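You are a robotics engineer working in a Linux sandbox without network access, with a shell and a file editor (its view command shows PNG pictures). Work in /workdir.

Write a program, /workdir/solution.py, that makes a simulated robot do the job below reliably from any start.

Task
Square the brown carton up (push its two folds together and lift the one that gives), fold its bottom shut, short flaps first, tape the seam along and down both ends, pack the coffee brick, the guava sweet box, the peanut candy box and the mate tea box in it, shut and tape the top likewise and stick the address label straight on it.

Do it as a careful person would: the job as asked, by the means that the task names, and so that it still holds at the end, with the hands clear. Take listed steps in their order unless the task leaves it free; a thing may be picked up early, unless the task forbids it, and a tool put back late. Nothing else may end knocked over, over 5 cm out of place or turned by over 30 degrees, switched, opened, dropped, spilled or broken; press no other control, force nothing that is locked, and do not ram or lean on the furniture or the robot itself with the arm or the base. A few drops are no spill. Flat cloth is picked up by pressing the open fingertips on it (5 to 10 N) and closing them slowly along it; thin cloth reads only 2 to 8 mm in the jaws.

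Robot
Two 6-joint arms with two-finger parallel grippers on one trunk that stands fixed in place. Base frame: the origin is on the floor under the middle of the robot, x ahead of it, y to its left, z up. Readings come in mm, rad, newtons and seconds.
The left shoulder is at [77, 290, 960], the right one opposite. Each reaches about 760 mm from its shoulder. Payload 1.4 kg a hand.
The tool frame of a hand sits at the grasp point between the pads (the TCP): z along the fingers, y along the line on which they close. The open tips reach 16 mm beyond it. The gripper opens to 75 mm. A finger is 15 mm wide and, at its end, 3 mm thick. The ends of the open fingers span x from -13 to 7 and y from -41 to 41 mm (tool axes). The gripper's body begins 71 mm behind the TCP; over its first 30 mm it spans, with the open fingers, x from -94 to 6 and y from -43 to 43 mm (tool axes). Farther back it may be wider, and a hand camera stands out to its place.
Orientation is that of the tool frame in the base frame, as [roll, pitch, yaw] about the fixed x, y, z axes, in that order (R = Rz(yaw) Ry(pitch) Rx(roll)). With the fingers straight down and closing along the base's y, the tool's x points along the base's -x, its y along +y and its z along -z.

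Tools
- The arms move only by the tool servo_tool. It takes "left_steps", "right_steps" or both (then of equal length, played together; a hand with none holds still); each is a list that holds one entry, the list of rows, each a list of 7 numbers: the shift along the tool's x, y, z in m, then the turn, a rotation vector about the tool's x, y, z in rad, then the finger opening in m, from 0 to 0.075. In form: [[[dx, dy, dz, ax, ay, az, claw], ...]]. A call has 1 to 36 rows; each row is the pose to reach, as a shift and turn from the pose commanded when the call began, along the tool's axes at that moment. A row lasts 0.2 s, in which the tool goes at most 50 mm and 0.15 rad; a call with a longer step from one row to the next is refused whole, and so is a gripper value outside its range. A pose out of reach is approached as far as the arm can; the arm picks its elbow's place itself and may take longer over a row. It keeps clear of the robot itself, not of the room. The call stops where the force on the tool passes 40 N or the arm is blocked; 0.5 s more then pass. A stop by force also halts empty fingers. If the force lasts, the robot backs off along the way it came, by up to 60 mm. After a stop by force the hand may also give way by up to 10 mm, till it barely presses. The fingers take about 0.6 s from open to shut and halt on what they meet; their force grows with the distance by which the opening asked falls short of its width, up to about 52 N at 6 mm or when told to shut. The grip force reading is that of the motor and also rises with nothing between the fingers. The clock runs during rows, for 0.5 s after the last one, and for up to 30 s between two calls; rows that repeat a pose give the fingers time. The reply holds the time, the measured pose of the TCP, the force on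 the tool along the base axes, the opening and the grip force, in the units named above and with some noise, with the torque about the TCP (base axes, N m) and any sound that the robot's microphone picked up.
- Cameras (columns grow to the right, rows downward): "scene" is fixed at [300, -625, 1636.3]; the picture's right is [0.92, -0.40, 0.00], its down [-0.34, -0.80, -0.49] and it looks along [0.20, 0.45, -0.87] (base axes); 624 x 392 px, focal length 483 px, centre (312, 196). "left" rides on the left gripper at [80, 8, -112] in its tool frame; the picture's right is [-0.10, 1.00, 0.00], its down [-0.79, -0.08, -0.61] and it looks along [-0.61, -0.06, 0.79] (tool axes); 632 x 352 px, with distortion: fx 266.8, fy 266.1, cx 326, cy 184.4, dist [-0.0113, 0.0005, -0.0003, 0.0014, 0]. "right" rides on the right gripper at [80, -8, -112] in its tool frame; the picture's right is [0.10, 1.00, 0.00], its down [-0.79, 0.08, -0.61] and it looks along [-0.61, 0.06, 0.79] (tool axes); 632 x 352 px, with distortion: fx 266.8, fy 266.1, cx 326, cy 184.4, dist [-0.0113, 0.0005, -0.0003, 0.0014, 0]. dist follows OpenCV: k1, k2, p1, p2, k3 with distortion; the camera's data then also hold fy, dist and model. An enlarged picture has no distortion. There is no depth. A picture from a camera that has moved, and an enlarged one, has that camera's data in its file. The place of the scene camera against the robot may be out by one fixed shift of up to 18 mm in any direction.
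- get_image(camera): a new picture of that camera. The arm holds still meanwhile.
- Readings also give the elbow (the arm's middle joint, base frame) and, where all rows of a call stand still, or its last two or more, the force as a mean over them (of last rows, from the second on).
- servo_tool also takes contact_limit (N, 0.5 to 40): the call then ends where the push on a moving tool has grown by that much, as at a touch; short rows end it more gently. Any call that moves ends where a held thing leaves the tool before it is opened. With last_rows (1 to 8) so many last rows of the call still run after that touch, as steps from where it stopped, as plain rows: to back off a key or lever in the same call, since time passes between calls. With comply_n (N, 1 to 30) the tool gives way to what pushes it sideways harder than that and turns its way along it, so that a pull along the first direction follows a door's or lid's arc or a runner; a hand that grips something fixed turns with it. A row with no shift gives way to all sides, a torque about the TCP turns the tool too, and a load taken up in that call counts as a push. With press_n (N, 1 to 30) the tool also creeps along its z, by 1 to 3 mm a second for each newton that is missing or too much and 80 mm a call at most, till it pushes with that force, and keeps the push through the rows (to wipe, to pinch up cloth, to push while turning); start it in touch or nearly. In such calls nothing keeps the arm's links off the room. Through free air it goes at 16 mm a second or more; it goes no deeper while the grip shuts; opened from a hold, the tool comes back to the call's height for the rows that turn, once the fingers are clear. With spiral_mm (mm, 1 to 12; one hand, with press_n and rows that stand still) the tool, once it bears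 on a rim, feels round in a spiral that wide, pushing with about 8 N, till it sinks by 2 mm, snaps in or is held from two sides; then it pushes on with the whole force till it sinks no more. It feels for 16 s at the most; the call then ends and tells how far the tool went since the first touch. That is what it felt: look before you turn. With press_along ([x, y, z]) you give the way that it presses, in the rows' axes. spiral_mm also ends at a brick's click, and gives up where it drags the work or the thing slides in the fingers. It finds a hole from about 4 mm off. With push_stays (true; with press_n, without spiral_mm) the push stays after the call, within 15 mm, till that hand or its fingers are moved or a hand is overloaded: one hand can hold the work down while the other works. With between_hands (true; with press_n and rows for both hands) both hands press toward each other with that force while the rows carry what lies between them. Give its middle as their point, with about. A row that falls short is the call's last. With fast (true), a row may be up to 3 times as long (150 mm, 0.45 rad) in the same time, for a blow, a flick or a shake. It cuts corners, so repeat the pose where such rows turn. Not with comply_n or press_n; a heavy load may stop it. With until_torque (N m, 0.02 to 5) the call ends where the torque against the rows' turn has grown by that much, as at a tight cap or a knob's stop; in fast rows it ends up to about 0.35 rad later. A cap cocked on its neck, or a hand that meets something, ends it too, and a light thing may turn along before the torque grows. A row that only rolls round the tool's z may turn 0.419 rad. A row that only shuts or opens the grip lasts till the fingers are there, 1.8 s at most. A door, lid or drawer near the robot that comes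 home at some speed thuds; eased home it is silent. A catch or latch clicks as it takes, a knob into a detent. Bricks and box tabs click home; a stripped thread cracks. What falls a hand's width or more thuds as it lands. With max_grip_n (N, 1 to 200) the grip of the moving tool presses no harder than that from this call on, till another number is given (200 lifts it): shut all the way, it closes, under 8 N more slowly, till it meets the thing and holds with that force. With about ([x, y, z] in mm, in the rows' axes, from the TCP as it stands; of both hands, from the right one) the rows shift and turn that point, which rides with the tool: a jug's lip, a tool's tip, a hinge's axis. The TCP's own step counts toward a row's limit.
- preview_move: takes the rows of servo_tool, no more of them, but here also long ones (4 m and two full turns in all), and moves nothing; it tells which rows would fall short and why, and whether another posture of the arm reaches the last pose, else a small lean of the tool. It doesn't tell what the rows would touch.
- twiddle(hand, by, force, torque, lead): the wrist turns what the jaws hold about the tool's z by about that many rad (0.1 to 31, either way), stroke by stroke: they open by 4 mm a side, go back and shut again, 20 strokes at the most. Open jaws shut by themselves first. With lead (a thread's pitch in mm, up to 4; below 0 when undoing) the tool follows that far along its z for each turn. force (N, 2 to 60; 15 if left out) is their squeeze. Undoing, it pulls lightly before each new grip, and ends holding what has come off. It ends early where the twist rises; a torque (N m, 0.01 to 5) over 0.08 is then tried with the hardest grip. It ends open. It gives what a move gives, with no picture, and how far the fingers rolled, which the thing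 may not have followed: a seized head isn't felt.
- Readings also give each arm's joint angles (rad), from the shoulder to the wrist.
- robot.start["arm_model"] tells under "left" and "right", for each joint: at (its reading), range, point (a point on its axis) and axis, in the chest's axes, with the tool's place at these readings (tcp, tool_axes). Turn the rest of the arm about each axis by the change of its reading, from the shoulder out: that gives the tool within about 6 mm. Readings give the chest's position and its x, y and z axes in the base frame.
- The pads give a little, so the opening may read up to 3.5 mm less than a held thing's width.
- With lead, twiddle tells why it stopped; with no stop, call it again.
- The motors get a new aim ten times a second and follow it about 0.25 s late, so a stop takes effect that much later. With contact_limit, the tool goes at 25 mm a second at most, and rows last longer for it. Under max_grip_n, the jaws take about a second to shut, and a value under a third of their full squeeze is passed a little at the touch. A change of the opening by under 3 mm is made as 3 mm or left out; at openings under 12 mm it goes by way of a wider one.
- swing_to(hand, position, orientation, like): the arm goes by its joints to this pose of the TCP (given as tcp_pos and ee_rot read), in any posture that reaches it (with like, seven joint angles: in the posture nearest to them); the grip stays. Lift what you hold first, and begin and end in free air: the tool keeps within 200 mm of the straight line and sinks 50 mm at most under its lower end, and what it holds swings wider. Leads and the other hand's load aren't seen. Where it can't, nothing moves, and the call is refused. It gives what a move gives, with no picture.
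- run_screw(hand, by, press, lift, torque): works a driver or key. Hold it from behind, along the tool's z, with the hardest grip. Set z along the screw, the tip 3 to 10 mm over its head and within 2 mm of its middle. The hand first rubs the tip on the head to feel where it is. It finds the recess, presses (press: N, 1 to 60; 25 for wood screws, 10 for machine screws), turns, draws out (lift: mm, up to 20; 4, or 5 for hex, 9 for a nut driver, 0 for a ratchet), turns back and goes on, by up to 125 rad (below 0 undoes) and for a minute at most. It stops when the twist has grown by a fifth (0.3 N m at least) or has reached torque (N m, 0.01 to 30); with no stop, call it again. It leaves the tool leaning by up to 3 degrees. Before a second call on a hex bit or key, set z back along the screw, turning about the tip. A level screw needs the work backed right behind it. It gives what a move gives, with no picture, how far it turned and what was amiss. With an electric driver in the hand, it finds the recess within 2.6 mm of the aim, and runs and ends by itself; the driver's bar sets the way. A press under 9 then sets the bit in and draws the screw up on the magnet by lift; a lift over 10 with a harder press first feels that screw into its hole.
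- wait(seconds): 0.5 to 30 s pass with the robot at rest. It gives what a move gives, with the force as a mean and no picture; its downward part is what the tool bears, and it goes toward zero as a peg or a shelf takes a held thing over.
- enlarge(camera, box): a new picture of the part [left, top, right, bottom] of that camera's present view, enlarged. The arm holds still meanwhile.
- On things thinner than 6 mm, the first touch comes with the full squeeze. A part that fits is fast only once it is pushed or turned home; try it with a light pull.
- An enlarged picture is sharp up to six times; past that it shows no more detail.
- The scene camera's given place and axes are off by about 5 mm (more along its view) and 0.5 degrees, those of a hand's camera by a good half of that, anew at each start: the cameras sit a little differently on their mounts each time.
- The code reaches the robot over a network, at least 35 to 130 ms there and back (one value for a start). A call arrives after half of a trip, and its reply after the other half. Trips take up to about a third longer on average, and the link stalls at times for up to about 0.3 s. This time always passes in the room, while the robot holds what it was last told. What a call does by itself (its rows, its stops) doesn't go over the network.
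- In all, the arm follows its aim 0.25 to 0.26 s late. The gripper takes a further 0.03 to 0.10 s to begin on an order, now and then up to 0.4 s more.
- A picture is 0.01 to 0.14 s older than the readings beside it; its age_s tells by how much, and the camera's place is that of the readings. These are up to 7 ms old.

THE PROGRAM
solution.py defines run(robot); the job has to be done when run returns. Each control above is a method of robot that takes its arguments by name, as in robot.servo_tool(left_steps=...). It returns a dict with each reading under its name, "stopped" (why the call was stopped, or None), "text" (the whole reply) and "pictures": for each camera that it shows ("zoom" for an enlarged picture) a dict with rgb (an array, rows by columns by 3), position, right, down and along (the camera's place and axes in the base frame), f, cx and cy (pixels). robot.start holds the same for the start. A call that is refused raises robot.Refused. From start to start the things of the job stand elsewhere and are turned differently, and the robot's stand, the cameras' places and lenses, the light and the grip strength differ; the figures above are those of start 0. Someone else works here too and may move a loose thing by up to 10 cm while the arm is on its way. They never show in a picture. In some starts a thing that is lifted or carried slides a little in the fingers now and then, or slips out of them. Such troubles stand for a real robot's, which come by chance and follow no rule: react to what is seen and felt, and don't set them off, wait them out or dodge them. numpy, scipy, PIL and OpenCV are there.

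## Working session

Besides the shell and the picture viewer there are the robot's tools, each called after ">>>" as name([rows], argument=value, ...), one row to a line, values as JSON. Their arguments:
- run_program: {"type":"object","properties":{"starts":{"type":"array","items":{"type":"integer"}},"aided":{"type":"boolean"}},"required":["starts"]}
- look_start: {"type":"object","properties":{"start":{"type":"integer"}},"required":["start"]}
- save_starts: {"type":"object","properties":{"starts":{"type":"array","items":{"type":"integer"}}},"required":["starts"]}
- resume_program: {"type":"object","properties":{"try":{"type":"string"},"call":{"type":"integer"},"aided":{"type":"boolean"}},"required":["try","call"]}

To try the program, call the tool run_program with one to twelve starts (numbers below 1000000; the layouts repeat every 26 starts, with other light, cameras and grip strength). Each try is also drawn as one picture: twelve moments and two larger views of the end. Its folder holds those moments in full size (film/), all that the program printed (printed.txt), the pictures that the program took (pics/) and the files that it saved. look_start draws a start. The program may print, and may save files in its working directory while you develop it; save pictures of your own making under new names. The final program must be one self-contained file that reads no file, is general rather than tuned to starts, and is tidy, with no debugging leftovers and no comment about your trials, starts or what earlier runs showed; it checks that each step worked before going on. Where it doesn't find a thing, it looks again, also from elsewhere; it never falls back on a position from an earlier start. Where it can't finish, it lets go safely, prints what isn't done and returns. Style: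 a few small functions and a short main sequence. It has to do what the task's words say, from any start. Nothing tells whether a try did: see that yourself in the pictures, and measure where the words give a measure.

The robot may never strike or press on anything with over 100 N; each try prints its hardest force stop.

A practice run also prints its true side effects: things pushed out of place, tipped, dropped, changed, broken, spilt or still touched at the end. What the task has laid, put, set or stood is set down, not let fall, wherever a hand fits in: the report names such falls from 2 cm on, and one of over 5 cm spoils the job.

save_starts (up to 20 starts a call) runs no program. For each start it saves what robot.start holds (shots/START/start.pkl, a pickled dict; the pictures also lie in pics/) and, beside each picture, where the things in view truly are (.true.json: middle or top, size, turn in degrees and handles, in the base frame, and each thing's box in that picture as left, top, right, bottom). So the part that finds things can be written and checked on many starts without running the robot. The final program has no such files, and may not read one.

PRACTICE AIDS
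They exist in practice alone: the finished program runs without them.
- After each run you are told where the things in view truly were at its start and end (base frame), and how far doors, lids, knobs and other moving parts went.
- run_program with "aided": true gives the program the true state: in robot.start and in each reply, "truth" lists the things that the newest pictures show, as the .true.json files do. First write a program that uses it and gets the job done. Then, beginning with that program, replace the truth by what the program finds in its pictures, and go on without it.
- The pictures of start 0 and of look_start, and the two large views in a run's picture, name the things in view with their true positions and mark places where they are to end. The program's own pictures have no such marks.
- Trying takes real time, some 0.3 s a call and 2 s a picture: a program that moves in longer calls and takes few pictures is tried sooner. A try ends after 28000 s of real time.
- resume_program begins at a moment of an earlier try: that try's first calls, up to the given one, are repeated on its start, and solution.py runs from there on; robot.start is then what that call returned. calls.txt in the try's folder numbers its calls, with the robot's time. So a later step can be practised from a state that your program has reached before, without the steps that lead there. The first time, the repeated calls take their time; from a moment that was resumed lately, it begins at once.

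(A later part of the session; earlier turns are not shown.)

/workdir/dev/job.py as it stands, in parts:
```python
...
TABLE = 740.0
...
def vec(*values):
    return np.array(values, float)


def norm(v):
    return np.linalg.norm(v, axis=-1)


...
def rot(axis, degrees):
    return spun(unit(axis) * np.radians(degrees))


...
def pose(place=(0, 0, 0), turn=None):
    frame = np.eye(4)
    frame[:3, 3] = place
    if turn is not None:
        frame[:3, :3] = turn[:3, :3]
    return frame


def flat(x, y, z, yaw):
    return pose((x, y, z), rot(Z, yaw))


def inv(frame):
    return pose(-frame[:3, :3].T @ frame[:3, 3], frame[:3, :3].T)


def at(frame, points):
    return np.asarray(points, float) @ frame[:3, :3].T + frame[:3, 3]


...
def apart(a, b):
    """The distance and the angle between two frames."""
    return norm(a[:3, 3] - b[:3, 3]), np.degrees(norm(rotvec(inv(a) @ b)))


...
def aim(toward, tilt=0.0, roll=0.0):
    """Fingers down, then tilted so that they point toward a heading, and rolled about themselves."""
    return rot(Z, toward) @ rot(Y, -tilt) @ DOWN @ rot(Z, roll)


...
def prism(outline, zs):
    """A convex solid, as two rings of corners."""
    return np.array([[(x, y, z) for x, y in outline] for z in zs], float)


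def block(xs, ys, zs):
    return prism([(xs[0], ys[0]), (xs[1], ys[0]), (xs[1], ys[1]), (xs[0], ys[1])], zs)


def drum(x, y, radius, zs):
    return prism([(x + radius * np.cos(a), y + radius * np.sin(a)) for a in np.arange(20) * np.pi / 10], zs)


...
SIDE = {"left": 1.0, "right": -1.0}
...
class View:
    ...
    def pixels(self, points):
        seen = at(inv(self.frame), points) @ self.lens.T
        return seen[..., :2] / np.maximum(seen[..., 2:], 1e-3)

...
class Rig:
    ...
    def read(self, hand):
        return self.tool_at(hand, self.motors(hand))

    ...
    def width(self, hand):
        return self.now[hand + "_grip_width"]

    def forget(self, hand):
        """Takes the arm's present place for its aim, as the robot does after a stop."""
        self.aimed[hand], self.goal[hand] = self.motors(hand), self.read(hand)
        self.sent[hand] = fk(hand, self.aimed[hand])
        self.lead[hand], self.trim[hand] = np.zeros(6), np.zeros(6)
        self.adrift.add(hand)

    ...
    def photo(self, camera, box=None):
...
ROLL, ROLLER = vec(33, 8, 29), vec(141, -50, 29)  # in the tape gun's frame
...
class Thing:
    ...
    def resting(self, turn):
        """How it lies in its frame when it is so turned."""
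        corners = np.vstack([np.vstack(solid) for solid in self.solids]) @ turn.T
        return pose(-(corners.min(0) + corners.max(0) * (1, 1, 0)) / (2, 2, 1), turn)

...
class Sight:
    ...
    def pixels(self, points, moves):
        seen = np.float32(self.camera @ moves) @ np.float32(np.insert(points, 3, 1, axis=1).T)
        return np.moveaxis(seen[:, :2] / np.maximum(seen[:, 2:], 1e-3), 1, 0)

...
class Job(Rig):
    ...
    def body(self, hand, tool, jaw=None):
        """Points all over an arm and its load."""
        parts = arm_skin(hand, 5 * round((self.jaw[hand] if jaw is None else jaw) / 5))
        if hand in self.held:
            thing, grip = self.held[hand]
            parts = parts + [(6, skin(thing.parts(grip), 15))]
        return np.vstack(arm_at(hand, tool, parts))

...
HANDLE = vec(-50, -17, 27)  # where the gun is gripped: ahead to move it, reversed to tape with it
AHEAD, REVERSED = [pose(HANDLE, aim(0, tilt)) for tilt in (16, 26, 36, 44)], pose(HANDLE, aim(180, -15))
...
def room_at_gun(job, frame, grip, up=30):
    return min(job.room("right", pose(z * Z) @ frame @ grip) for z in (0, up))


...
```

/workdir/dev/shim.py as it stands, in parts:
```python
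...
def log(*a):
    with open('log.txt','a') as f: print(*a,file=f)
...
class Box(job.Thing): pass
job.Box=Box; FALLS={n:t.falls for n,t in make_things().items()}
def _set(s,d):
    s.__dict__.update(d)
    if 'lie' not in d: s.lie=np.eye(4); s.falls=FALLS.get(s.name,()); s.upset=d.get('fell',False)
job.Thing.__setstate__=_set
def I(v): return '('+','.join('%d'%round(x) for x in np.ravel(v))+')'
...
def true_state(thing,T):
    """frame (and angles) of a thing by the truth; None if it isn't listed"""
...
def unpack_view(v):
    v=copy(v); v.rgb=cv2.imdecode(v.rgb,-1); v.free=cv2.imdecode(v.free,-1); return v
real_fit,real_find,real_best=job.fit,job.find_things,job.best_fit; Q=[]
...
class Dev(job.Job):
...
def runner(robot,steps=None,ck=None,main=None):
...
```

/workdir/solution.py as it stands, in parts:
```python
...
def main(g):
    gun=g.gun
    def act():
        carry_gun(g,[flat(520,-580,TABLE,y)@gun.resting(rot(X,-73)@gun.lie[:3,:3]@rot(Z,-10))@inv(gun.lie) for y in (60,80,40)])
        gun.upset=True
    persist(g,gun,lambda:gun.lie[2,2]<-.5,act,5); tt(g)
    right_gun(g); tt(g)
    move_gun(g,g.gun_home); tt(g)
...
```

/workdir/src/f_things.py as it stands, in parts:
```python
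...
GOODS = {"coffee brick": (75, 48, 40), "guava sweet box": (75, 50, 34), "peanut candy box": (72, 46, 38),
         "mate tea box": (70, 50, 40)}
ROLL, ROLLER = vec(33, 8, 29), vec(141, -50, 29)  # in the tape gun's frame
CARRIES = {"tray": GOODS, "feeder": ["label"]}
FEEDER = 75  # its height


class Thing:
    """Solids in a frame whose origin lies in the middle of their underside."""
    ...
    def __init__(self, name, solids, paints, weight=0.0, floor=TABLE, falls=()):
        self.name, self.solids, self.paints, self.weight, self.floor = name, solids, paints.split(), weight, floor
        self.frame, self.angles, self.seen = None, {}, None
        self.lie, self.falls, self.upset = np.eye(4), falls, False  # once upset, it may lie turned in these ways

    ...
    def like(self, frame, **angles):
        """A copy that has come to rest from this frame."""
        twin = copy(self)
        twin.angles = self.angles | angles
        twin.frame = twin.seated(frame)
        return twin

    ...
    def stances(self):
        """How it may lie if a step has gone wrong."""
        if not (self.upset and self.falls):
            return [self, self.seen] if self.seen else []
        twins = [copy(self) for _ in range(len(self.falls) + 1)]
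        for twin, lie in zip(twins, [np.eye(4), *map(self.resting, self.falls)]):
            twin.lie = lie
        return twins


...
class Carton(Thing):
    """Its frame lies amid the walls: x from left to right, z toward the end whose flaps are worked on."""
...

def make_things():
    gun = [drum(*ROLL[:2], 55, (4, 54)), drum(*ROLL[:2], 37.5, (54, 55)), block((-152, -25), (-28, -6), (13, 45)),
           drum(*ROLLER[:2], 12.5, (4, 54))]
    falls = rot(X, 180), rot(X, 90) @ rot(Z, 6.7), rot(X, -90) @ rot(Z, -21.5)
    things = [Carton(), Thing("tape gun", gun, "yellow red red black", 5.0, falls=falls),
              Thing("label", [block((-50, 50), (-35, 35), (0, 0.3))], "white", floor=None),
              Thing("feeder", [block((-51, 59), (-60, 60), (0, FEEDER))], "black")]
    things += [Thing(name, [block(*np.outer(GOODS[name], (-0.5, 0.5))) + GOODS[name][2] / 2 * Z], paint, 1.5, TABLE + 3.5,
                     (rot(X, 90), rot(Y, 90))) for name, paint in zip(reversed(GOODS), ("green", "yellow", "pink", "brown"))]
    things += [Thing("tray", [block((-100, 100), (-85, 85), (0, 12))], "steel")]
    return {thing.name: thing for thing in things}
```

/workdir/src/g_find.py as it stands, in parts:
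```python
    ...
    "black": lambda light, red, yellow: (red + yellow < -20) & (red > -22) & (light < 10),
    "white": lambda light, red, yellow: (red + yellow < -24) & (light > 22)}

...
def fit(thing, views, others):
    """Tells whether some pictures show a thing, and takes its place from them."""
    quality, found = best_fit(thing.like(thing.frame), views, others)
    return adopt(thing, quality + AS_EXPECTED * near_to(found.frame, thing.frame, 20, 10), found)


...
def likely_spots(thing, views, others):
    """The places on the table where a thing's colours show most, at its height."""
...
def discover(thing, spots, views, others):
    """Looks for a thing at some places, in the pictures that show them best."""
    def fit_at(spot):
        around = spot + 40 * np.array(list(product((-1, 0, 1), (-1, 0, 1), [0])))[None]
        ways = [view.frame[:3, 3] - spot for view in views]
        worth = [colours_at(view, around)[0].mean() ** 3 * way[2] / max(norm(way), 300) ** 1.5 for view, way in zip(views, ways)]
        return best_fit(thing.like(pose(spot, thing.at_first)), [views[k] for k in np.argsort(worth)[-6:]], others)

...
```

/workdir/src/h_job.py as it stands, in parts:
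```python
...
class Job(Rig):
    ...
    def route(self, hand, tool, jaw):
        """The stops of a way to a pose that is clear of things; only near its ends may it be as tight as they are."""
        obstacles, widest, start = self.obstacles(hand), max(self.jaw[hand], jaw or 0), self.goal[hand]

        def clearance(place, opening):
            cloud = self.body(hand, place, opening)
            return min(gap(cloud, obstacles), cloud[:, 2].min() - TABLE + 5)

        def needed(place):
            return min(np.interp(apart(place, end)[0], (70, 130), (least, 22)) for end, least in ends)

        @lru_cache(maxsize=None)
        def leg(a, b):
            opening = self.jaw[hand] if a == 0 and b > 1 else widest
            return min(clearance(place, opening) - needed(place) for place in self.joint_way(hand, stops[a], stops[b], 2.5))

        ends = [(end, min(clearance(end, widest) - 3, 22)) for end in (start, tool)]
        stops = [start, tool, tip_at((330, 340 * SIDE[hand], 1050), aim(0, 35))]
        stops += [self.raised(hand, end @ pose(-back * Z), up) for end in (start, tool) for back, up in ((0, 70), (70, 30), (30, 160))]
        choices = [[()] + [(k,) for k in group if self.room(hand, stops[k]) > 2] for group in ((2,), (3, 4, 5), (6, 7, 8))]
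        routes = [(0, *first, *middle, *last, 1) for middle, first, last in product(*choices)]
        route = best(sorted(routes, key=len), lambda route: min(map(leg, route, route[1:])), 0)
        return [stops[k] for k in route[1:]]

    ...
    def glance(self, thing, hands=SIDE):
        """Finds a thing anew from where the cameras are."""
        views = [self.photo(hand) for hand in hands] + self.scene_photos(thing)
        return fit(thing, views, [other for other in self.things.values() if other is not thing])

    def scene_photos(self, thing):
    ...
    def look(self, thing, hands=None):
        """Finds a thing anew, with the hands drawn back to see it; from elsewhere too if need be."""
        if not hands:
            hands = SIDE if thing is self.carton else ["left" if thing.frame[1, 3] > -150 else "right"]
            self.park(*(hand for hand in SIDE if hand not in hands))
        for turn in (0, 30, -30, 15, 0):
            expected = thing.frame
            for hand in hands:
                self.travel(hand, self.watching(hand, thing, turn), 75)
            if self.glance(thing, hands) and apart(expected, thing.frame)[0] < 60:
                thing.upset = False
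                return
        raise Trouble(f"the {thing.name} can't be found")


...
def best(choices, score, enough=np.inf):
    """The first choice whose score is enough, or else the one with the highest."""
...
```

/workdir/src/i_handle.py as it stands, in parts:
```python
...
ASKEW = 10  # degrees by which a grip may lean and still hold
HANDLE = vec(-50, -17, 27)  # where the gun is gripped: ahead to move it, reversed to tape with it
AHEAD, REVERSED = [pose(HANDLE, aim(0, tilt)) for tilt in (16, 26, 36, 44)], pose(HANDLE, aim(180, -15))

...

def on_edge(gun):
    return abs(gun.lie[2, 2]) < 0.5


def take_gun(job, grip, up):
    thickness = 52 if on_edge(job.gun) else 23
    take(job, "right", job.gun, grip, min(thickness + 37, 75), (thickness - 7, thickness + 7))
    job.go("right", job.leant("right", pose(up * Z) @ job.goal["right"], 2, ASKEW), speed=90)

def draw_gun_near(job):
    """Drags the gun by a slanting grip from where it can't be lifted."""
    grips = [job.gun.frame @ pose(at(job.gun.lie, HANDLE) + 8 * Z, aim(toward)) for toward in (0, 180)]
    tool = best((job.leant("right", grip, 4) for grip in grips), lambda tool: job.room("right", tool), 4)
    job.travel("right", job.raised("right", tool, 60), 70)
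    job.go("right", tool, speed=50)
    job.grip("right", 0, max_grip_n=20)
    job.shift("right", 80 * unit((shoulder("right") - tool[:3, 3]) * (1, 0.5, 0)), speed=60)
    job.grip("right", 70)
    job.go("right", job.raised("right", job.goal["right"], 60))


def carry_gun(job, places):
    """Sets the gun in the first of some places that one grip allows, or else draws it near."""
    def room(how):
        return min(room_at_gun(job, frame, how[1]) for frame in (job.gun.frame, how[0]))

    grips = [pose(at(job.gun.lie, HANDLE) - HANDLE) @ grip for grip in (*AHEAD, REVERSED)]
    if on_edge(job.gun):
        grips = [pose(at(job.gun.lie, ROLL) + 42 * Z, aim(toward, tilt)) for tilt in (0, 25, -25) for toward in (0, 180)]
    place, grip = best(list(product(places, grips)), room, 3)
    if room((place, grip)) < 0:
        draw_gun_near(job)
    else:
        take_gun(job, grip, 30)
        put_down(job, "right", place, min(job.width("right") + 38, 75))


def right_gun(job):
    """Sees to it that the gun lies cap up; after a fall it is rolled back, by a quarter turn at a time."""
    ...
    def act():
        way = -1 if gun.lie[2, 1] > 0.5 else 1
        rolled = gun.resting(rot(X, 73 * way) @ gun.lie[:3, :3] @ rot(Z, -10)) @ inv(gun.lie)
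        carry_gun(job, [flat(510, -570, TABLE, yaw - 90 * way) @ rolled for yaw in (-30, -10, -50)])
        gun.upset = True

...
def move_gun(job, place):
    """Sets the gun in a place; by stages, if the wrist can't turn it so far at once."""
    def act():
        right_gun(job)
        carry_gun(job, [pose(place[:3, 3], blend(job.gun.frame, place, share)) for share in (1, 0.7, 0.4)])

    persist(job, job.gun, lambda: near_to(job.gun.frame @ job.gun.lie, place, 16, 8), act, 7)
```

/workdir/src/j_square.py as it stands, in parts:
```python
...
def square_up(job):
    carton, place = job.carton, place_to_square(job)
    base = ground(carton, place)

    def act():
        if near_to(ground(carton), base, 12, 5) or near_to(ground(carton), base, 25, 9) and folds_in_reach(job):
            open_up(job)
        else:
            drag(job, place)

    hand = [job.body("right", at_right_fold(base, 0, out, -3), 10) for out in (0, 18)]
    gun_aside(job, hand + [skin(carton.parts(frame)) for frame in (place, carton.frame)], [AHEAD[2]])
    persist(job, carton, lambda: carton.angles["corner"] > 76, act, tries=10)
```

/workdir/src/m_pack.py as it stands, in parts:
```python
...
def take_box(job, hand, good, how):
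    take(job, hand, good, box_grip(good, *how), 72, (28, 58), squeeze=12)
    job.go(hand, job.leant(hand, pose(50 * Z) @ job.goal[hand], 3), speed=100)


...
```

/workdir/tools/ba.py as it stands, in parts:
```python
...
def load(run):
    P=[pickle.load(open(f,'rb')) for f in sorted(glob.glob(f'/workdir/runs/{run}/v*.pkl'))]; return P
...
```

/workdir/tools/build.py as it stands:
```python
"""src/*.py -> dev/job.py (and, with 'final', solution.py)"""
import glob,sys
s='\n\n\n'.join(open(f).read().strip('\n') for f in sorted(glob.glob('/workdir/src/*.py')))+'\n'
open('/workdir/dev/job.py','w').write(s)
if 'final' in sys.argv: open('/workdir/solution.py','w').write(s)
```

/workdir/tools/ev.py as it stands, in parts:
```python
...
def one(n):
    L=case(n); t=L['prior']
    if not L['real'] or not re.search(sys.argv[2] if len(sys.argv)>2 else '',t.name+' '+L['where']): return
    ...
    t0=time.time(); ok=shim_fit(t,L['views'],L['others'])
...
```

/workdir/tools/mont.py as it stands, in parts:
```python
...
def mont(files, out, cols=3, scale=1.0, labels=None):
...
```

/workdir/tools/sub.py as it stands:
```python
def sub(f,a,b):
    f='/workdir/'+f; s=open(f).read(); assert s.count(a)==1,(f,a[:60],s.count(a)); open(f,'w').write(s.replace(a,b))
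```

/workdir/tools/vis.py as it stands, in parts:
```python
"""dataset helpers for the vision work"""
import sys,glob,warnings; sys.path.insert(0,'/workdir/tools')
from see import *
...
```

```bash
cd /workdir && cut -c1-170 runs/096_start37/log.txt | grep -v "^   *[~^F]"; grep put_down runs/096_start37/trace.txt | cut -c1-100 | head -12
```

```text
[299 t=649] L20 take_gun>take:1180 tape (414,-599,740) y46 t0 e(1,0,0) q35
  # 304 put_down><genexpr>:1074 stopped in row 10 (right hand): the held thing left the tool; the commanded pose is now the measured one
PRINT Once more, as the tape gun slipped out of the fingers.
[314 t=678] L21  tape (572,-648,740) y73 t0 (no truth) q38
[317 t=690] L22  tape (574,-647,740) y75 t0 e(-3,1,0) q43
[326 t=709] L23  tape (581,-654,740) y65 t0 e(-3,1,0) q40
[335 t=728] L24  tape (539,-628,740) y56 t0 e(-2,1,0) q41
[344 t=746] L25  tape (488,-598,740) y55 t0 e(-1,0,0) q41
[353 t=765] L26  tape (430,-564,740) y55 t0 e(0,1,0) q33
[356 t=770] L27  tape (429,-565,740) y55 t0 e(-1,0,0) q37
Traceback (most recent call last):
job.Trouble: the tape gun didn't come right in 5 tries

real 145 s, sim 770 s, 356 calls
```

```bash
cd /workdir && for r in 094 095 096; do sed -n 1,7p runs/${r}_start37/trace.txt | tail -4| cut -c1-110; done; cat > /tmp/a.py <<'EOF'
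import sys,glob; sys.path.insert(0,'/workdir/dev')
from shim import *
g=Dev.__new__(Dev); g.__dict__.update(pickle.load(open('/workdir/runs/090_start37/ck_3.pkl','rb'))); gun=g.gun
for k,f in enumerate(gun.falls):
    gun.lie=gun.resting(f); way=-1 if gun.lie[2,1]>.5 else 1
    rolled=gun.resting(rot(X,73*way)@gun.lie[:3,:3]@rot(Z,-10))@inv(gun.lie)
    grips=[pose(at(gun.lie,HANDLE)-HANDLE)@grip for grip in (*AHEAD,REVERSED)]
    if k: grips=[pose(at(gun.lie,ROLL)+42*Z,aim(toward,tilt)) for tilt in (0,25,-25) for toward in (0,180)]
    for x,y in ((510,-570),(560,-600)):
      print(k,x,*[f'{yaw}:'+I([room_at_gun(g,flat(x,y,TABLE,yaw-90*way)@rolled,grip) for grip in grips]) for yaw in (-70,-50,-30,-10,10)])
    print('  low',I([g.body('right',flat(x,y,TABLE,-30-90*way)@rolled@grip,75)[:,2].min()-TABLE for grip in grips]))
    for x,y in ((450,-600),(520,-600),(580,-640)): print('  start',x,I([max(room_at_gun(g,flat(x,y,TABLE,yaw),grip) for grip in grips) for yaw in range(0,360,30)]))
EOF
python3 /tmp/a.py
```

```text
302 t653 take:1187 |r (394,-645,751) e(0,-1,0) F(0,0,1) w60 
303 t654 take:1188 |r (395,-645,750) e(1,-1,-1) F(-2,1,0) w22 
304 t656 take_gun:1212 |r (398,-644,782) e(4,0,0) F(0,0,-4) w22 
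305 t660 <genexpr>:1074 |r (486,-616,1002) e(1,1,1) F(2,-2,-4) w22 roller (-270,43,148) 
301 t652 take:1187 |r (394,-647,751) e(0,-3,0) F(0,0,1) w60 
302 t654 take:1188 |r (394,-646,751) e(0,-3,-1) F(0,-1,3) w22 
303 t655 take_gun:1217 |r (397,-647,781) e(3,-3,0) F(0,1,-5) w22 
304 t658 <genexpr>:1074 |r (499,-656,940) e(15,-38,-61) F(3,-2,-1) w0 
302 t654 take:1188 |r (394,-646,750) e(0,-2,-1) F(1,-1,4) w22 
303 t655 take_gun:1217 |r (400,-645,784) e(6,-1,2) F(0,-3,-2) w27 
304 t658 <genexpr>:1074 |r (500,-645,976) e(16,-26,-26) F(2,-1,0) w0 
306 t661 withdraw:1170 |l (385,-100,995) e(0,0,0) F(0,0,0) w75 
0 510 -70:(1,-27,-41,-54,16) -50:(25,22,13,-1,32) -30:(14,13,13,14,20) -10:(10,5,0,-2,7) 10:(18,7,-2,-8,4)
0 560 -70:(5,-17,-52,-63,-2) -50:(26,24,15,6,31) -30:(25,24,24,24,21) -10:(22,16,12,10,14) 10:(29,19,10,5,6)
  low (26,24,21,18,12)
  start 450 (63,40,13,-17,-45,-55,-29,-8,9,49,65,69)
  start 520 (61,30,-8,-27,-42,-59,-48,-38,-21,21,62,67)
  start 580 (35,-4,-43,-63,-78,-85,-84,-74,-57,-12,29,47)
1 510 -70:(18,-12,35,-33,-41,10) -50:(35,13,15,-16,12,7) -30:(14,5,5,16,29,10) -10:(2,7,11,-1,7,28) 10:(7,25,-12,0,-5,18)
1 560 -70:(16,-8,44,-41,-64,11) -50:(38,14,25,-9,14,19) -30:(24,17,17,21,31,22) -10:(14,19,17,11,18,38) 10:(12,35,-8,12,7,20)
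  low (14,14,14,14,4,13)
  start 450 (22,15,9,32,47,51,41,22,13,18,24,25)
  start 520 (-5,6,-19,6,19,24,16,12,-18,0,-4,-2)
  start 580 (-28,-28,-54,-14,-15,-10,-18,-22,-53,-23,-34,-37)
2 510 -70:(2,24,-61,19,5,4) -50:(11,25,7,8,7,19) -30:(11,13,12,11,22,25) -10:(22,13,9,11,32,13) 10:(39,9,18,-18,17,10)
2 560 -70:(3,26,-57,30,15,-20) -50:(20,35,9,20,19,21) -30:(22,24,24,23,32,31) -10:(33,19,21,13,34,22) 10:(41,9,29,-14,-3,15)
  low (8,8,8,8,7,-2)
  start 450 (15,12,9,34,51,54,45,23,15,14,16,16)
  start 520 (-12,4,-19,8,26,33,24,14,-16,-2,-12,-11)
  start 580 (-30,-31,-54,-11,-8,-1,-10,-19,-51,-27,-35,-46)
```

```bash
cd /workdir && cat > /tmp/e.py <<'EOF'
import sys; sys.path.insert(0,'/workdir/tools')
from sub import sub
sub('src/i_handle.py','''HANDLE = vec(-50, -17, 27)  # where the gun is gripped: ahead to move it, reversed to tape with it
AHEAD, REVERSED = [pose(HANDLE, aim(0, tilt)) for tilt in (16, 26, 36, 44)], pose(HANDLE, aim(180, -15))''','''HANDLE = vec(-50, -17, 27)  # where the gun is gripped: mostly ahead to move it, reversed to tape with it
AHEAD, REVERSED = pose(HANDLE, aim(0, 36)), pose(HANDLE, aim(180, -15))''')
s=open('/workdir/src/i_handle.py').read()
a=s.index('    grips = [pose(at(job.gun.lie, HANDLE) - HANDLE)'); b=s.index('    place, grip = best(list(product(places')
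s=s[:a]+'''    spot, aims = at(job.gun.lie, HANDLE), ((0, 16), (0, 26), (0, 36), (0, 44), (180, -15), (180, 5), (180, 22))
    if on_edge(job.gun):
        spot, aims = at(job.gun.lie, ROLL) + 42 * Z, product((0, 180), (0, 20, -20))
    grips = [pose(spot, aim(*how)) for how in aims]
'''+s[b:]
open('/workdir/src/i_handle.py','w').write(s)
sub('src/i_handle.py','rot(X, 73 * way)','rot(X, 71 * way)')
sub('src/i_handle.py','flat(510, -570, TABLE, yaw','flat(520, -570, TABLE + 2, yaw')
sub('src/j_square.py','AHEAD[2]','AHEAD'); sub('src/l_tape.py','AHEAD[2]','AHEAD')
sub('src/h_job.py','''        route = best(sorted(routes, key=len), lambda''','''        routes.sort(key=lambda route: len(route) + max(stops[k][2, 3] for k in route) / 60)
        route = best(routes, lambda''')
EOF
python3 /tmp/e.py; python3 tools/build.py; sed -i 's/act,5); tt/act,9); tt/; s/rot(X,-73)/rot(X,-71)/; s/flat(520,-580,TABLE,y)/flat(520,-570,TABLE+2,y)/' solution.py
```

```text
(no output)
```

>>> resume_program(try="090_start41", call=300, aided=true)

```text
start 41: the program ran to its end; ended at 776 s after 53 calls; force stops 0; side effects: none; picture: runs/097_start41/film.png
truly, at the start (base frame, mm): brown carton middle [434.0, -167.0, 742.0], turned -65.0 degrees; coffee brick middle [369.0, 164.0, 764.0], turned -95.0 degrees; brown carton inside top [394.0, -186.0, 818.0], turned -65.0 degrees; guava sweet box middle [357.0, 65.0, 761.0], turned -100.0 degrees; peanut candy box middle [454.0, 153.0, 763.0], turned -98.0 degrees; mate tea box middle [442.0, 54.0, 764.0], turned -94.0 degrees; address label middle [560.0, 72.0, 815.0], turned -83.0 degrees; brown carton left bottom flap middle [347.0, -180.0, 748.0], turned to 0.0 degrees (shut 90.0, open 0.0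); brown carton front bottom flap middle [354.0, -205.0, 742.0], turned to 0.0 degrees (shut 90.0, open 0.0); brown carton left wall middle [423.0, -144.0, 748.0], turned to 2.0 degrees (shut 90.0, open 0.0); brown carton back bottom flap middle [417.0, -340.0, 751.0], turned to 0.0 degrees (shut 90.0, open 0.0); brown carton back wall middle [498.0, -303.0, 751.0], turned to 178.0 degrees (shut 90.0, open 0.0); brown carton right bottom flap middle [431.0, -362.0, 744.0], turned to -0.0 degrees (shut 90.0, open 0.0); brown carton left top flap middle [500.0, -108.0, 748.0], turned to 0.0 degrees (shut 90.0, open 0.0); brown carton front top flap middle [515.0, -129.0, 742.0], turned to 0.0 degrees (shut 90.0, open 0.0); brown carton back top flap middle [578.0, -265.0, 751.0], turned to 0.0 degrees (shut 90.0, open 0.0)
truly, at the end (base frame, mm): brown carton middle [377.0, -255.0, 866.0], turned -46.0 degrees; coffee brick middle [369.0, 164.0, 764.0], turned -95.0 degrees; brown carton inside top [433.0, -202.0, 911.0], turned -46.0 degrees; guava sweet box middle [357.0, 65.0, 761.0], turned -100.0 degrees; peanut candy box middle [454.0, 153.0, 763.0], turned -98.0 degrees; mate tea box middle [442.0, 54.0, 764.0], turned -94.0 degrees; address label middle [560.0, 72.0, 815.0], turned -83.0 degrees; red tape gun middle [528.0, -567.0, 767.0], turned 91.0 degrees; brown carton right wall middle [504.0, -276.0, 866.0], turned to 89.3 degrees (shut 90.0, open 0.0); brown carton front bottom flap middle [405.0, -229.0, 917.0], turned to 90.3 degrees (shut 90.0, open 0.0); brown carton right top flap middle [503.0, -277.0, 782.0], turned to 0.0 degrees (shut 90.0, open 0.0); brown carton front top flap middle [376.0, -257.0, 778.0], turned to -2.4 degrees (shut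 90.0, open 0.0); brown carton back bottom flap middle [462.0, -177.0, 917.0], turned to 90.3 degrees (shut 90.0, open 0.0)
truly, parts that move: brown carton left bottom flap turns from 90 (shut) to 0 (open) degrees: 0 at the start, -0.1 to 132.1 on the way, 90 at the end; brown carton front bottom flap turns from 90 (shut) to 0 (open) degrees: 0 at the start, -1.5 to 90.3 on the way, 90.3 at the end; brown carton left wall turns from 90 (shut) to 0 (open) degrees: 2 at the start, 2 to 135 on the way, 89.3 at the end; brown carton back bottom flap turns from 90 (shut) to 0 (open) degrees: 0 at the start, -11.8 to 90.3 on the way, 90.3 at the end; brown carton back wall turns from 90 (shut) to 0 (open) degrees: 178 at the start, 45 to 178 on the way, 90.7 at the end; brown carton right bottom flap turns from 90 (shut) to 0 (open) degrees: -0 at the start, -0.3 to 131.2 on the way, 90 at the end; brown carton left top flap turns from 90 (shut) to 0 (open) degrees: 0 at the start, 0 to 1 on the way, 1 at the end; brown carton front top flap turns from 90 (shut) to 0 (open) degrees: 0 at the start, -2.4 to 1.4 on the way, -2.4 at the end
```

```bash
cd /workdir && cut -c1-170 runs/097_start41/log.txt | grep -v "^   *[~^F]"; grep -E "put_down|genexpr" runs/097_start41/trace.txt | cut -c1-70 | head -14
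```

```text
[303 t=680] L22 take_gun>take:1181 tape (510,-568,740) y31 t0 e(-2,1,0) q34
[320 t=713] L23  tape LIE(0,-1,0) (440,-615,740) y54 t0 e(-9,-8,0) y10 q30
[323 t=719] L24  tape LIE(0,-1,0) (439,-615,740) y54 t0 e(-2,2,0) q33
[326 t=730] L25 take_gun>take:1181 tape LIE(0,-1,0) (443,-612,740) y53 t0 e(2,6,0) q29
[341 t=754] L26  NOT SEEN tape LIE(0,-1,0) (535,-578,740) y81 t0 q16
[344 t=759] L27  NOT SEEN tape LIE(0,-1,0) (532,-578,740) y81 t0 q14
[347 t=765] L28  NOT SEEN tape LIE(0,-1,0) (530,-579,740) y81 t0 q15
[350 t=770] L29  NOT SEEN tape LIE(0,-1,0) (528,-580,740) y81 t0 q15
[353 t=776] L30  NOT SEEN tape LIE(0,-1,0) (524,-580,740) y80 t0 q15
Traceback (most recent call last):
job.Trouble: the tape gun can't be found

real 143 s, sim 776 s, 353 calls
308 t691 <genexpr>:1075 |r (512,-611,899) e(0,4,-7) F(2,-2,-4) w22 rol
309 t692 put_down:1198 |r (513,-617,840) e(2,-2,4) F(-1,1,-3) w22 
310 t693 put_down:1199 |r (513,-613,836) e(1,2,1) F(0,0,-2) w22 
311 t694 put_down:1200 |r (512,-612,809) e(1,3,-1) F(-1,1,-2) w22 
312 t695 put_down:1202 |r (513,-613,801) e(1,2,-4) F(-3,1,4) w22 
313 t697 put_down:1203 |r (512,-614,802) e(1,1,-4) F(-1,0,0) w60 
314 t698 put_down:1204 |r (426,-590,820) e(-2,4,-10) F(1,0,-2) w60 
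316 t705 <genexpr>:1075 |r (430,-596,905) e(2,-2,5) F(2,-2,0) w60 
331 t740 <genexpr>:1075 |r (471,-577,922) e(-1,-3,1) F(4,-2,-3) w54 
332 t743 <genexpr>:1075 |r (537,-522,881) e(-2,4,-11) F(2,0,-6) w54 
333 t744 put_down:1198 |r (542,-526,823) e(3,0,1) F(-1,1,-3) w54 
334 t746 put_down:1200 |r (542,-526,797) e(2,0,0) F(-2,0,-2) w54 
335 t747 put_down:1202 |r (540,-524,789) e(0,2,-4) F(-1,0,1) w54 
336 t748 put_down:1203 |r (539,-525,788) e(0,1,-4) F(0,0,-1) w75 
```

```bash
cd /workdir && python3 - <<'EOF'
import sys; sys.path.insert(0,'/workdir/dev'); sys.path.insert(0,'/workdir/tools')
from shim import *
from mont import mont
ims=[]
for k in (26,28):
    L=pickle.load(open(f'runs/097_start41/look{k:03d}.pkl','rb')); t=L['truth']['red tape gun']; print(t['centre'],t['yaw'],t['tilt'],t['handles'],t['size'])
    gun=L['thing']; gun.lie=gun.resting(gun.falls[0]); gun.frame=true_state(gun,L['truth'])[0]; B=gun.frame@gun.lie; print(gun.lie[:3,3])
    for v in L['views']:
        v=unpack_view(v)
        # rectified at the underside
        x,y=np.meshgrid(np.arange(-170,180,.55),np.arange(-95,95,.55)); P=at(B,np.stack([x,y,0*x],-1)); u=v.pixels(P).astype(np.float32)
        im=cv2.remap(v.rgb,u[...,0],u[...,1],cv2.INTER_CUBIC)
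        for gx in range(-150,180,50): cv2.line(im,(int((gx+170)/.55),0),(int((gx+170)/.55),400),(0,0,255),1)
        for gy in range(-50,90,50): cv2.line(im,(0,int((gy+95)/.55)),(700,int((gy+95)/.55)),(0,0,255),1)
        ims.append(im)
mont(ims,'view/m.png',2)
EOF
```

```text
[537.0, -565.0, 767.0] 92.0 176 [[523.0, -658.0, 761.0]] [307.0, 125.0, 58.0]
[-0.8  0.3 55. ]
[533.0, -566.0, 767.0] 91.0 176 [[518.0, -660.0, 761.0]] [307.0, 125.0, 58.0]
[-0.8  0.3 55. ]
```

View /workdir/view/m.png

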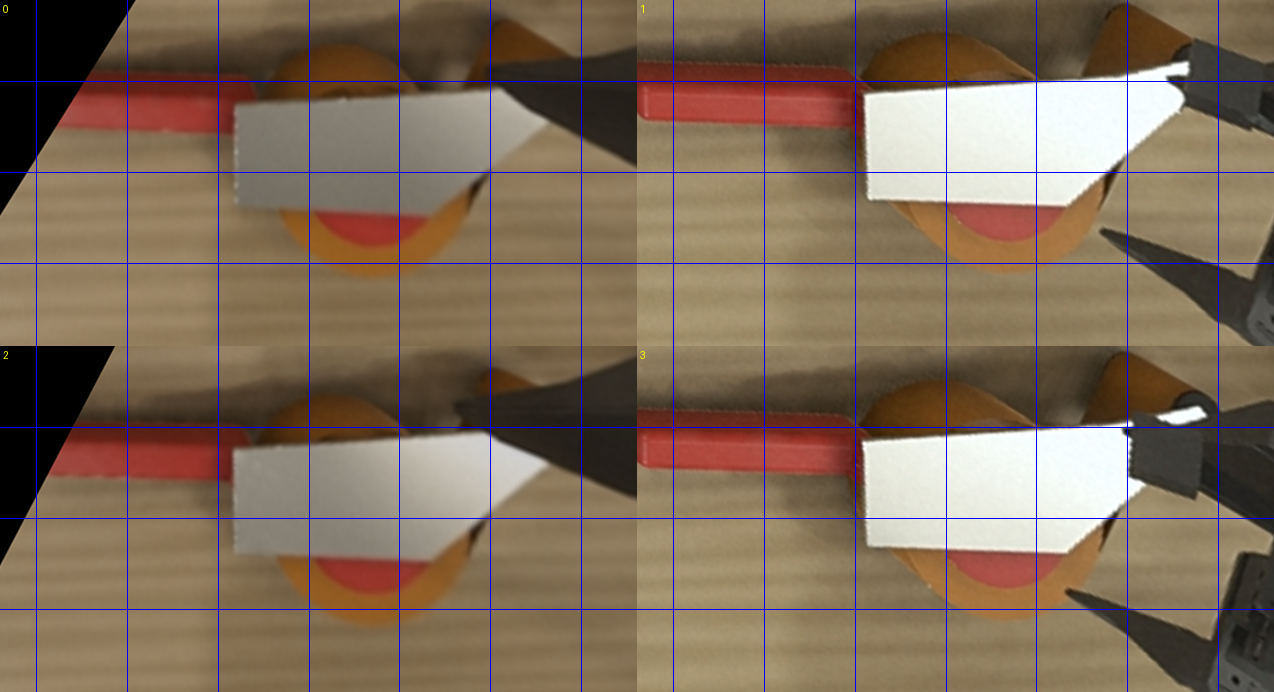

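```bash
cd /workdir && cat tools/ev.py; cat > /tmp/e.py <<'EOF'
import sys; sys.path.insert(0,'/workdir/tools')
from sub import sub
sub('src/i_handle.py','''def on_edge(gun):
    return abs(gun.lie[2, 2]) < 0.5
''','''def on_edge(gun):
    return abs(gun.lie[2, 2]) < 0.5


def handle(gun):
    """The spot to grip; on its back, the gun's steel plate is in the way of the usual one."""
    return at(gun.lie, HANDLE) + (gun.lie[2, 2] < -0.5) * vec(-27, 0, -4)
''')
sub('src/i_handle.py','pose(at(job.gun.lie, HANDLE) + 8 * Z','pose(handle(job.gun) + 8 * Z')
sub('src/i_handle.py','spot, aims = at(job.gun.lie, HANDLE)','spot, aims = handle(job.gun)')
sub('src/i_handle.py','place, min(job.width("right") + 38, 75))','place, 60 if place[2, 2] > 0.9 else 75)')
sub('src/i_handle.py','rot(Z, -10)','rot(Z, -13)')
EOF
python3 /tmp/e.py; python3 tools/build.py; cd tools; time python3 ev.py '09[047]*' tape | tail -8
```

```text
"""ev.py RUNGLOB [name filter] : fit all saved looks, report errors"""
from vis import *
from multiprocessing import Pool
import job as J
def one(n):
    L=case(n); t=L['prior']
    if not L['real'] or not re.search(sys.argv[2] if len(sys.argv)>2 else '',t.name+' '+L['where']): return
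    if os.environ.get('OFF'): rs=np.random.RandomState(hash(n)%1000); t.frame=pose(rot(Z,rs.rand()*360)@X*float(os.environ['OFF']))@t.turned(rs.uniform(-15,15)).frame
    t0=time.time(); ok=shim_fit(t,L['views'],L['others'])
    return n,t.name[:4]+':'+re.sub(r':\d+','',L['where']).split('>')[-1][:7],ok,*errors(t,L['real']),0,shim.Q[-1][1],*(t.frame-L['real'].frame)[:2,3],time.time()-t0
import shim; shim_fit=shim.real_fit
if __name__=='__main__':
    N=[f'{int(f.split("/")[-2][:3])}:{f.split("/")[-2].split("start")[1]}:{int(f[-7:-4])}' for f in sorted(glob.glob(f'/workdir/runs/{sys.argv[1]}/look*.pkl'))]
    R=[r for r in Pool(2).map(one,N,1) if r]; pickle.dump(R,open('/tmp/ev.pkl','wb')); G={}; R=[list(r) for r in R]; S={}
    for r in R: S.setdefault(r[0].split(':')[1],[]).append(r[-3:-1])
    S={k:np.median(v,0) for k,v in S.items()}; print(*[k+I(v) for k,v in S.items()])
    for r in R: r[3]=norm(r[-3:-1]-S[r[0].split(':')[1]])
    for r in R: G.setdefault(re.sub('coff|guav|pean|mate','good',r[1]),[]).append(r[3:])
    for k,a in sorted(G.items()): a=np.array(a); print(k,len(a),'med',np.median(a,0)[:3],'p90',np.percentile(a,90,axis=0)[:3],'q %.2f/%.2f'%(a[:,4].min(),np.median(a[:,4])),'%.1fs'%a[:,-1].mean())
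    print(' | '.join(f'{r[0]} {r[1]} {I(r[3:6])} q{r[7]:.2f}'+' NO'*(not r[2]) for r in R if r[3]>7 or r[4]>5 or r[5]>12 or not r[2])[:2500])
cart:tape 30 med [2.6 0.5 3. ] p90 [4.5 1.3 3. ] q 0.32/0.37 2.7s
tape: 11 med [74.5 11.   0. ] p90 [165.8 175.1   0. ] q 0.04/0.07 2.3s
tape:move_gu 22 med [1.6 0.7 0. ] p90 [3.  0.9 0. ] q 0.36/0.39 0.5s
tape:recover 9 med [169.6 176.8   0. ] p90 [169.6 176.8   0. ] q -0.07/0.32 1.6s
tape:right_g 6 med [28.3  6.1  0. ] p90 [110.9  94.5   0. ] q 0.07/0.20 1.7s
tape:take 38 med [2.1 0.7 0. ] p90 [4.6 1.3 0. ] q 0.13/0.37 0.5s
tape:tape 11 med [1.8 0.7 0. ] p90 [3.  1.3 0. ] q 0.38/0.39 0.5s
90:36:19 tape:recover (170,177,0) q0.32 | 90:36:20 tape:recover (170,177,0) q-0.07 NO | 90:36:21 tape:recover (170,177,0) q0.00 NO | 90:36:22 tape:recover (170,177,0) q-0.01 NO | 90:36:23 tape:recover (170,177,0) q0.05 NO | 94:37:21 tape: (169,177,0) q0.34 | 94:37:22 tape: (162,171,0) q0.28 | 94:37:23 tape: (160,169,0) q0.33 | 94:37:24 tape: (4,1,0) q0.07 NO | 94:37:25 tape:right_g (62,11,0) q0.08 NO | 94:37:26 tape:right_g (2,0,0) q0.08 NO | 94:37:27 tape:right_g (55,16,0) q0.07 NO | 94:37:28 tape:right_g (160,173,0) q0.33 | 97:41:23 tape: (102,13,0) q0.04 NO | 97:41:24 tape: (166,175,0) q0.26 | 97:41:25 tape:take (4,0,0) q0.13 NO | 97:41:26 tape: (65,11,0) q0.05 NO | 97:41:27 tape: (67,11,0) q0.05 NO | 97:41:28 tape: (69,11,0) q0.05 NO | 97:41:29 tape: (70,10,0) q0.06 NO | 97:41:30 tape: (75,10,0) q0.07 NO
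real	1m27.339s
user	2m45.225s
sys	0m3.580s
```

```bash
cd /workdir && cat > tools/evg.py <<'EOF'
"""evg.py RUNGLOB [upset] : the gun in all its lies"""
import sys,glob; sys.path.insert(0,'/workdir/dev')
import shim
from shim import *
from multiprocessing import Pool
def one(f):
    L=pickle.load(open(f,'rb')); t=L['thing']; T=L['truth'].get('red tape gun')
    if t.name!='tape gun' or not T: return
    m=make_things()['tape gun']; t.solids,t.paints,t.falls=m.solids,m.paints,m.falls; t.seen=copy(t); t.upset=T['tilt']>20 or len(sys.argv)>2
    ok=shim.real_fit(t,[unpack_view(v) for v in L['views']],L['others']); B=t.frame@t.lie
    return f[14:-4].replace('_start',':').replace('/look',':'),int(round(T['tilt']/90)),ok,norm(at(B,(0,0,29))-T['centre']),norm(at(B,(-94,-17,29))-T['handles'][0]),shim.Q[-1][1],int(round(np.degrees(np.arccos(B[2,2]))/90))
R=[r for r in Pool(2).map(one,sorted(glob.glob(f'/workdir/runs/{sys.argv[1]}/look*.pkl')),1) if r]
for k in range(3):
    a=np.array([r[3:6] for r in R if r[1]==k])
    if len(a): print(k,len(a),'med',np.median(a,0)[:2],'max',a.max(0)[:2],'q %.2f/%.2f'%(a[:,2].min(),np.median(a[:,2])))
print(*[f'{r[0]} lie{r[1]}>{r[6]} {I(r[3:5])} q{r[5]:.2f}'+' NO'*(not r[2]) for r in R if max(r[3:5])>9 or not r[2] or r[1]!=r[6]],sep=' | ')
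EOF
python3 tools/evg.py '09[0467]*'; python3 - <<'EOF'
import sys; sys.path.insert(0,'/workdir/tools')
from sub import sub
sub('src/f_things.py','''drum(*ROLL[:2], 37.5, (54, 55)), block((-152, -25), (-28, -6), (13, 45)),
           drum(*ROLLER[:2], 12.5, (4, 54))]''','''drum(*ROLL[:2], 37.5, (3, 55)), block((-152, -25), (-28, -6), (13, 45)),
           drum(*ROLLER[:2], 12.5, (4, 54)), prism([(-41, -40), (150, -55), (67, 22), (-41, 17)], (1, 2))]''')
sub('src/f_things.py','"yellow red red black"','"yellow red red black mirror"')
sub('src/g_find.py','''    "white": lambda''','''    "mirror": lambda light, red, yellow: red + yellow < 8,
    "white": lambda''')
EOF
python3 tools/build.py; python3 tools/evg.py '09[0467]*'
```

```text
0 83 med [2.6 2.5] max [130.  109.6] q 0.14/0.39
1 16 med [2.9 2.4] max [6.1 5.6] q 0.24/0.33
2 5 med [29.8 28.1] max [34.1 34. ] q 0.15/0.16
094:37:029 lie0>1 (130,110) q0.14 NO | 097:41:026 lie2>2 (27,24) q0.16 NO | 097:41:027 lie2>2 (28,27) q0.15 NO | 097:41:028 lie2>2 (30,28) q0.15 NO | 097:41:029 lie2>2 (31,30) q0.16 NO | 097:41:030 lie2>2 (34,34) q0.16 NO
0 83 med [2.4 2.4] max [ 56.5 156.8] q 0.20/0.35
1 16 med [3.2 3.1] max [102.1 109. ] q 0.19/0.33
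2 5 med [3.3 8.9] max [3.7 9.1] q 0.39/0.40
090:26:014 lie0>0 (8,9) q0.30 | 090:36:021 lie1>2 (102,109) q0.19 | 094:37:029 lie0>1 (56,157) q0.20 | 097:41:025 lie1>2 (54,52) q0.20 | 097:41:028 lie2>2 (3,9) q0.40
```

```bash
cd /workdir && cat > /tmp/e.py <<'EOF'
import sys; sys.path.insert(0,'/workdir/tools')
from sub import sub
sub('src/f_things.py','''        twins = [copy(self) for _ in range(len(self.falls) + 1)]
        for twin, lie in zip(twins, [np.eye(4), *map(self.resting, self.falls)]):
            twin.lie = lie
        return twins''','''        twins = [copy(self) for _ in self.falls]
        for twin, (turn, floor) in zip(twins, self.falls):
            twin.lie, twin.floor = self.resting(turn), floor
        return [twin.like(self.frame) for twin in twins]''')
sub('src/f_things.py','''# once upset, it may lie turned in these ways''','''# once upset, it may lie so turned, on these floors''')
s=open('/workdir/src/f_things.py').read()
s=s[:s.index('def make_things')]+'''def make_gun():
    solids = [drum(*ROLL[:2], 55, (4, 54)), drum(*ROLL[:2], 37.5, (3, 55)), block((-152, -25), (-28, -6), (13, 45)),
              drum(*ROLLER[:2], 12.5, (4, 54)), prism([(-41, -40), (150, -55), (67, 22), (-41, 17)], (0, 1.5))]
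    turns = np.eye(3), rot(Y, -4) @ rot(X, 180), rot(X, 90) @ rot(Z, 6.7), rot(X, -90) @ rot(Z, -21.5)
    return Thing("tape gun", solids, "yellow red red black mirror", 5.0, falls=[(turn, TABLE) for turn in turns])


def make_box(name, paint):
    solid = block(*np.outer(GOODS[name], (-0.5, 0.5))) + GOODS[name][2] / 2 * Z
    falls = [(np.eye(3), TRAY_FLOOR), (rot(X, 90), TRAY_FLOOR), (rot(Y, 90), TRAY_FLOOR), (np.eye(3), TRAY_FLOOR + 39)]
    return Thing(name, [solid], paint, 1.5, TRAY_FLOOR, falls)


def make_things():
    things = [Carton(), make_gun(), Thing("label", [block((-50, 50), (-35, 35), (0, 0.3))], "white", floor=None),
              Thing("feeder", [block((-51, 59), (-60, 60), (0, FEEDER))], "black"),
              *map(make_box, reversed(GOODS), ("green", "yellow", "pink", "brown")),
              Thing("tray", [block((-100, 100), (-85, 85), (0, 12))], "steel")]
    return {thing.name: thing for thing in things}
'''
open('/workdir/src/f_things.py','w').write(s)
sub('src/f_things.py','''FEEDER = 75  # its height
''','''FEEDER = 75  # its height
TRAY_FLOOR = TABLE + 3.5
''')
sub('src/i_handle.py','''    return at(gun.lie, HANDLE) + (gun.lie[2, 2] < -0.5) * vec(-27, 0, -4)''','''    return at(gun.lie, HANDLE - (27 if gun.lie[2, 2] < -0.5 else 0) * X)''')
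sub('src/m_pack.py','''squeeze=12)
''','''squeeze=12)
    good.floor = TRAY_FLOOR
''')
sub('src/g_find.py','''thing.like(pose(spot, thing.at_first))''','''thing.like(pose(spot, thing.frame if thing.seen else thing.at_first))''')
sub('src/h_job.py','''        return fit(thing, views, [other for other in self.things.values() if other is not thing])
''','''        return fit(thing, views, self.all_but(thing))

    def all_but(self, thing):
        return [other for other in self.things.values() if other is not thing]
''')
sub('src/h_job.py','''to see it; from elsewhere too if need be."""''','''to see it; if need be from elsewhere, and all over the table."""''')
sub('src/h_job.py','''        for turn in (0, 30, -30, 15, 0):''','''        for turn in (0, 30, -30, 15, -15, 0):''')
sub('src/h_job.py','''            if self.glance(thing, hands) and apart(expected, thing.frame)[0] < 60:
                thing.upset = False
                return
''','''            found = self.glance(thing, hands)
            if found and apart(expected, thing.frame)[0] < 60:
                thing.upset = False
                return
            if not found and turn < 0:
                views, thing.upset = [self.photo(camera) for camera in self.mount], True
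                discover(thing, likely_spots(thing, views, []), views, self.all_but(thing))
''')
sub('dev/shim.py',"if 'lie' not in d: s.lie=np.eye(4); s.falls=FALLS.get(s.name,()); s.upset=d.get('fell',False)","""if 'lie' not in d: s.lie=np.eye(4); s.upset=d.get('fell',False)
    s.falls=NEW[s.name].falls
    if s.name=='tape gun': s.solids,s.paints=NEW[s.name].solids,NEW[s.name].paints""")
sub('dev/shim.py',"FALLS={n:t.falls for n,t in make_things().items()}","NEW=make_things()")
EOF
python3 /tmp/e.py; python3 tools/build.py; python3 tools/evg.py '09[467]*'
cat > solution.py <<'EOF'
import sys; sys.path.insert(0,'/workdir/dev')
from shim import *
OPT.update(truth=False,gun=False)
def tt(g):
    t=g.truth['red tape gun']; log('   TRUE',t['centre'],t['yaw'],t['tilt'])
def main(g):
    gun=g.gun
    for h in SIDE: g.forget(h)
    gun.frame=flat(380,-720,TABLE,0); gun.seen=copy(gun); g.look(gun); tt(g)
    right_gun(g); tt(g)
    move_gun(g,g.gun_home); tt(g)
def run(robot): runner(robot,None,'/workdir/runs/090_start41/ck_3.pkl',main)
EOF
```

```text
0 16 med [2.3 2.8] max [ 55.6 156.2] q 0.20/0.35
1 11 med [2.7 2.3] max [53.9 52. ] q 0.21/0.31
2 5 med [2.9 3.8] max [3.8 4.1] q 0.40/0.41
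094:37:029 lie0>1 (56,156) q0.20 | 097:41:025 lie1>2 (54,52) q0.21
```

>>> resume_program(try="097_start41", call=353, aided=true)

```text
start 41: the program ran to its end; ended at 1090 s after 137 calls; force stops 0; side effects: none; picture: runs/098_start41/film.png
truly, at the start (base frame, mm): brown carton middle [434.0, -167.0, 742.0], turned -65.0 degrees; coffee brick middle [369.0, 164.0, 764.0], turned -95.0 degrees; brown carton inside top [394.0, -186.0, 818.0], turned -65.0 degrees; guava sweet box middle [357.0, 65.0, 761.0], turned -100.0 degrees; peanut candy box middle [454.0, 153.0, 763.0], turned -98.0 degrees; mate tea box middle [442.0, 54.0, 764.0], turned -94.0 degrees; address label middle [560.0, 72.0, 815.0], turned -83.0 degrees; brown carton left bottom flap middle [347.0, -180.0, 748.0], turned to 0.0 degrees (shut 90.0, open 0.0); brown carton front bottom flap middle [354.0, -205.0, 742.0], turned to 0.0 degrees (shut 90.0, open 0.0); brown carton left wall middle [423.0, -144.0, 748.0], turned to 2.0 degrees (shut 90.0, open 0.0); brown carton back bottom flap middle [417.0, -340.0, 751.0], turned to 0.0 degrees (shut 90.0, open 0.0); brown carton back wall middle [498.0, -303.0, 751.0], turned to 178.0 degrees (shut 90.0, open 0.0); brown carton right bottom flap middle [431.0, -362.0, 744.0], turned to -0.0 degrees (shut 90.0, open 0.0); brown carton left top flap middle [500.0, -108.0, 748.0], turned to 0.0 degrees (shut 90.0, open 0.0); brown carton front top flap middle [515.0, -129.0, 742.0], turned to 0.0 degrees (shut 90.0, open 0.0); brown carton back top flap middle [578.0, -265.0, 751.0], turned to 0.0 degrees (shut 90.0, open 0.0)
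truly, at the end (base frame, mm): brown carton middle [377.0, -255.0, 866.0], turned -46.0 degrees; coffee brick middle [369.0, 164.0, 764.0], turned -95.0 degrees; brown carton inside top [433.0, -202.0, 911.0], turned -46.0 degrees; guava sweet box middle [357.0, 65.0, 761.0], turned -100.0 degrees; peanut candy box middle [454.0, 153.0, 763.0], turned -98.0 degrees; mate tea box middle [442.0, 54.0, 764.0], turned -94.0 degrees; address label middle [560.0, 72.0, 815.0], turned -83.0 degrees; red tape gun middle [494.0, -524.0, 769.0], turned 4.0 degrees; brown carton right wall middle [504.0, -276.0, 866.0], turned to 89.3 degrees (shut 90.0, open 0.0); brown carton right bottom flap middle [477.0, -249.0, 913.0], turned to 90.0 degrees (shut 90.0, open 0.0); brown carton front bottom flap middle [405.0, -229.0, 917.0], turned to 90.3 degrees (shut 90.0, open 0.0); brown carton front top flap middle [376.0, -257.0, 778.0], turned to -2.4 degrees (shut 90.0, open 0.0); brown carton right top flap middle [503.0, -277.0, 782.0], turned to 0.0 degrees (shut 90.0, open 0.0); brown carton back bottom flap middle [462.0, -177.0, 917.0], turned to 90.3 degrees (shut 90.0, open 0.0)
truly, parts that move: brown carton left bottom flap turns from 90 (shut) to 0 (open) degrees: 0 at the start, 0 to 90 on the way, 90 at the end; brown carton front bottom flap turns from 90 (shut) to 0 (open) degrees: 0 at the start, 0 to 90.3 on the way, 90.3 at the end; brown carton left wall turns from 90 (shut) to 0 (open) degrees: 2 at the start, 2 to 89.3 on the way, 89.3 at the end; brown carton back bottom flap turns from 90 (shut) to 0 (open) degrees: 0 at the start, 0 to 90.3 on the way, 90.3 at the end; brown carton back wall turns from 90 (shut) to 0 (open) degrees: 178 at the start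, 90.7 to 178 on the way, 90.7 at the end; brown carton right bottom flap turns from 90 (shut) to 0 (open) degrees: -0 at the start, -0 to 90 on the way, 90 at the end; brown carton left top flap turns from 90 (shut) to 0 (open) degrees: 0 at the start, 0 to 1 on the way, 1 at the end; brown carton front top flap turns from 90 (shut) to 0 (open) degrees: 0 at the start, -2.4 to 0 on the way, -2.4 at the end
```

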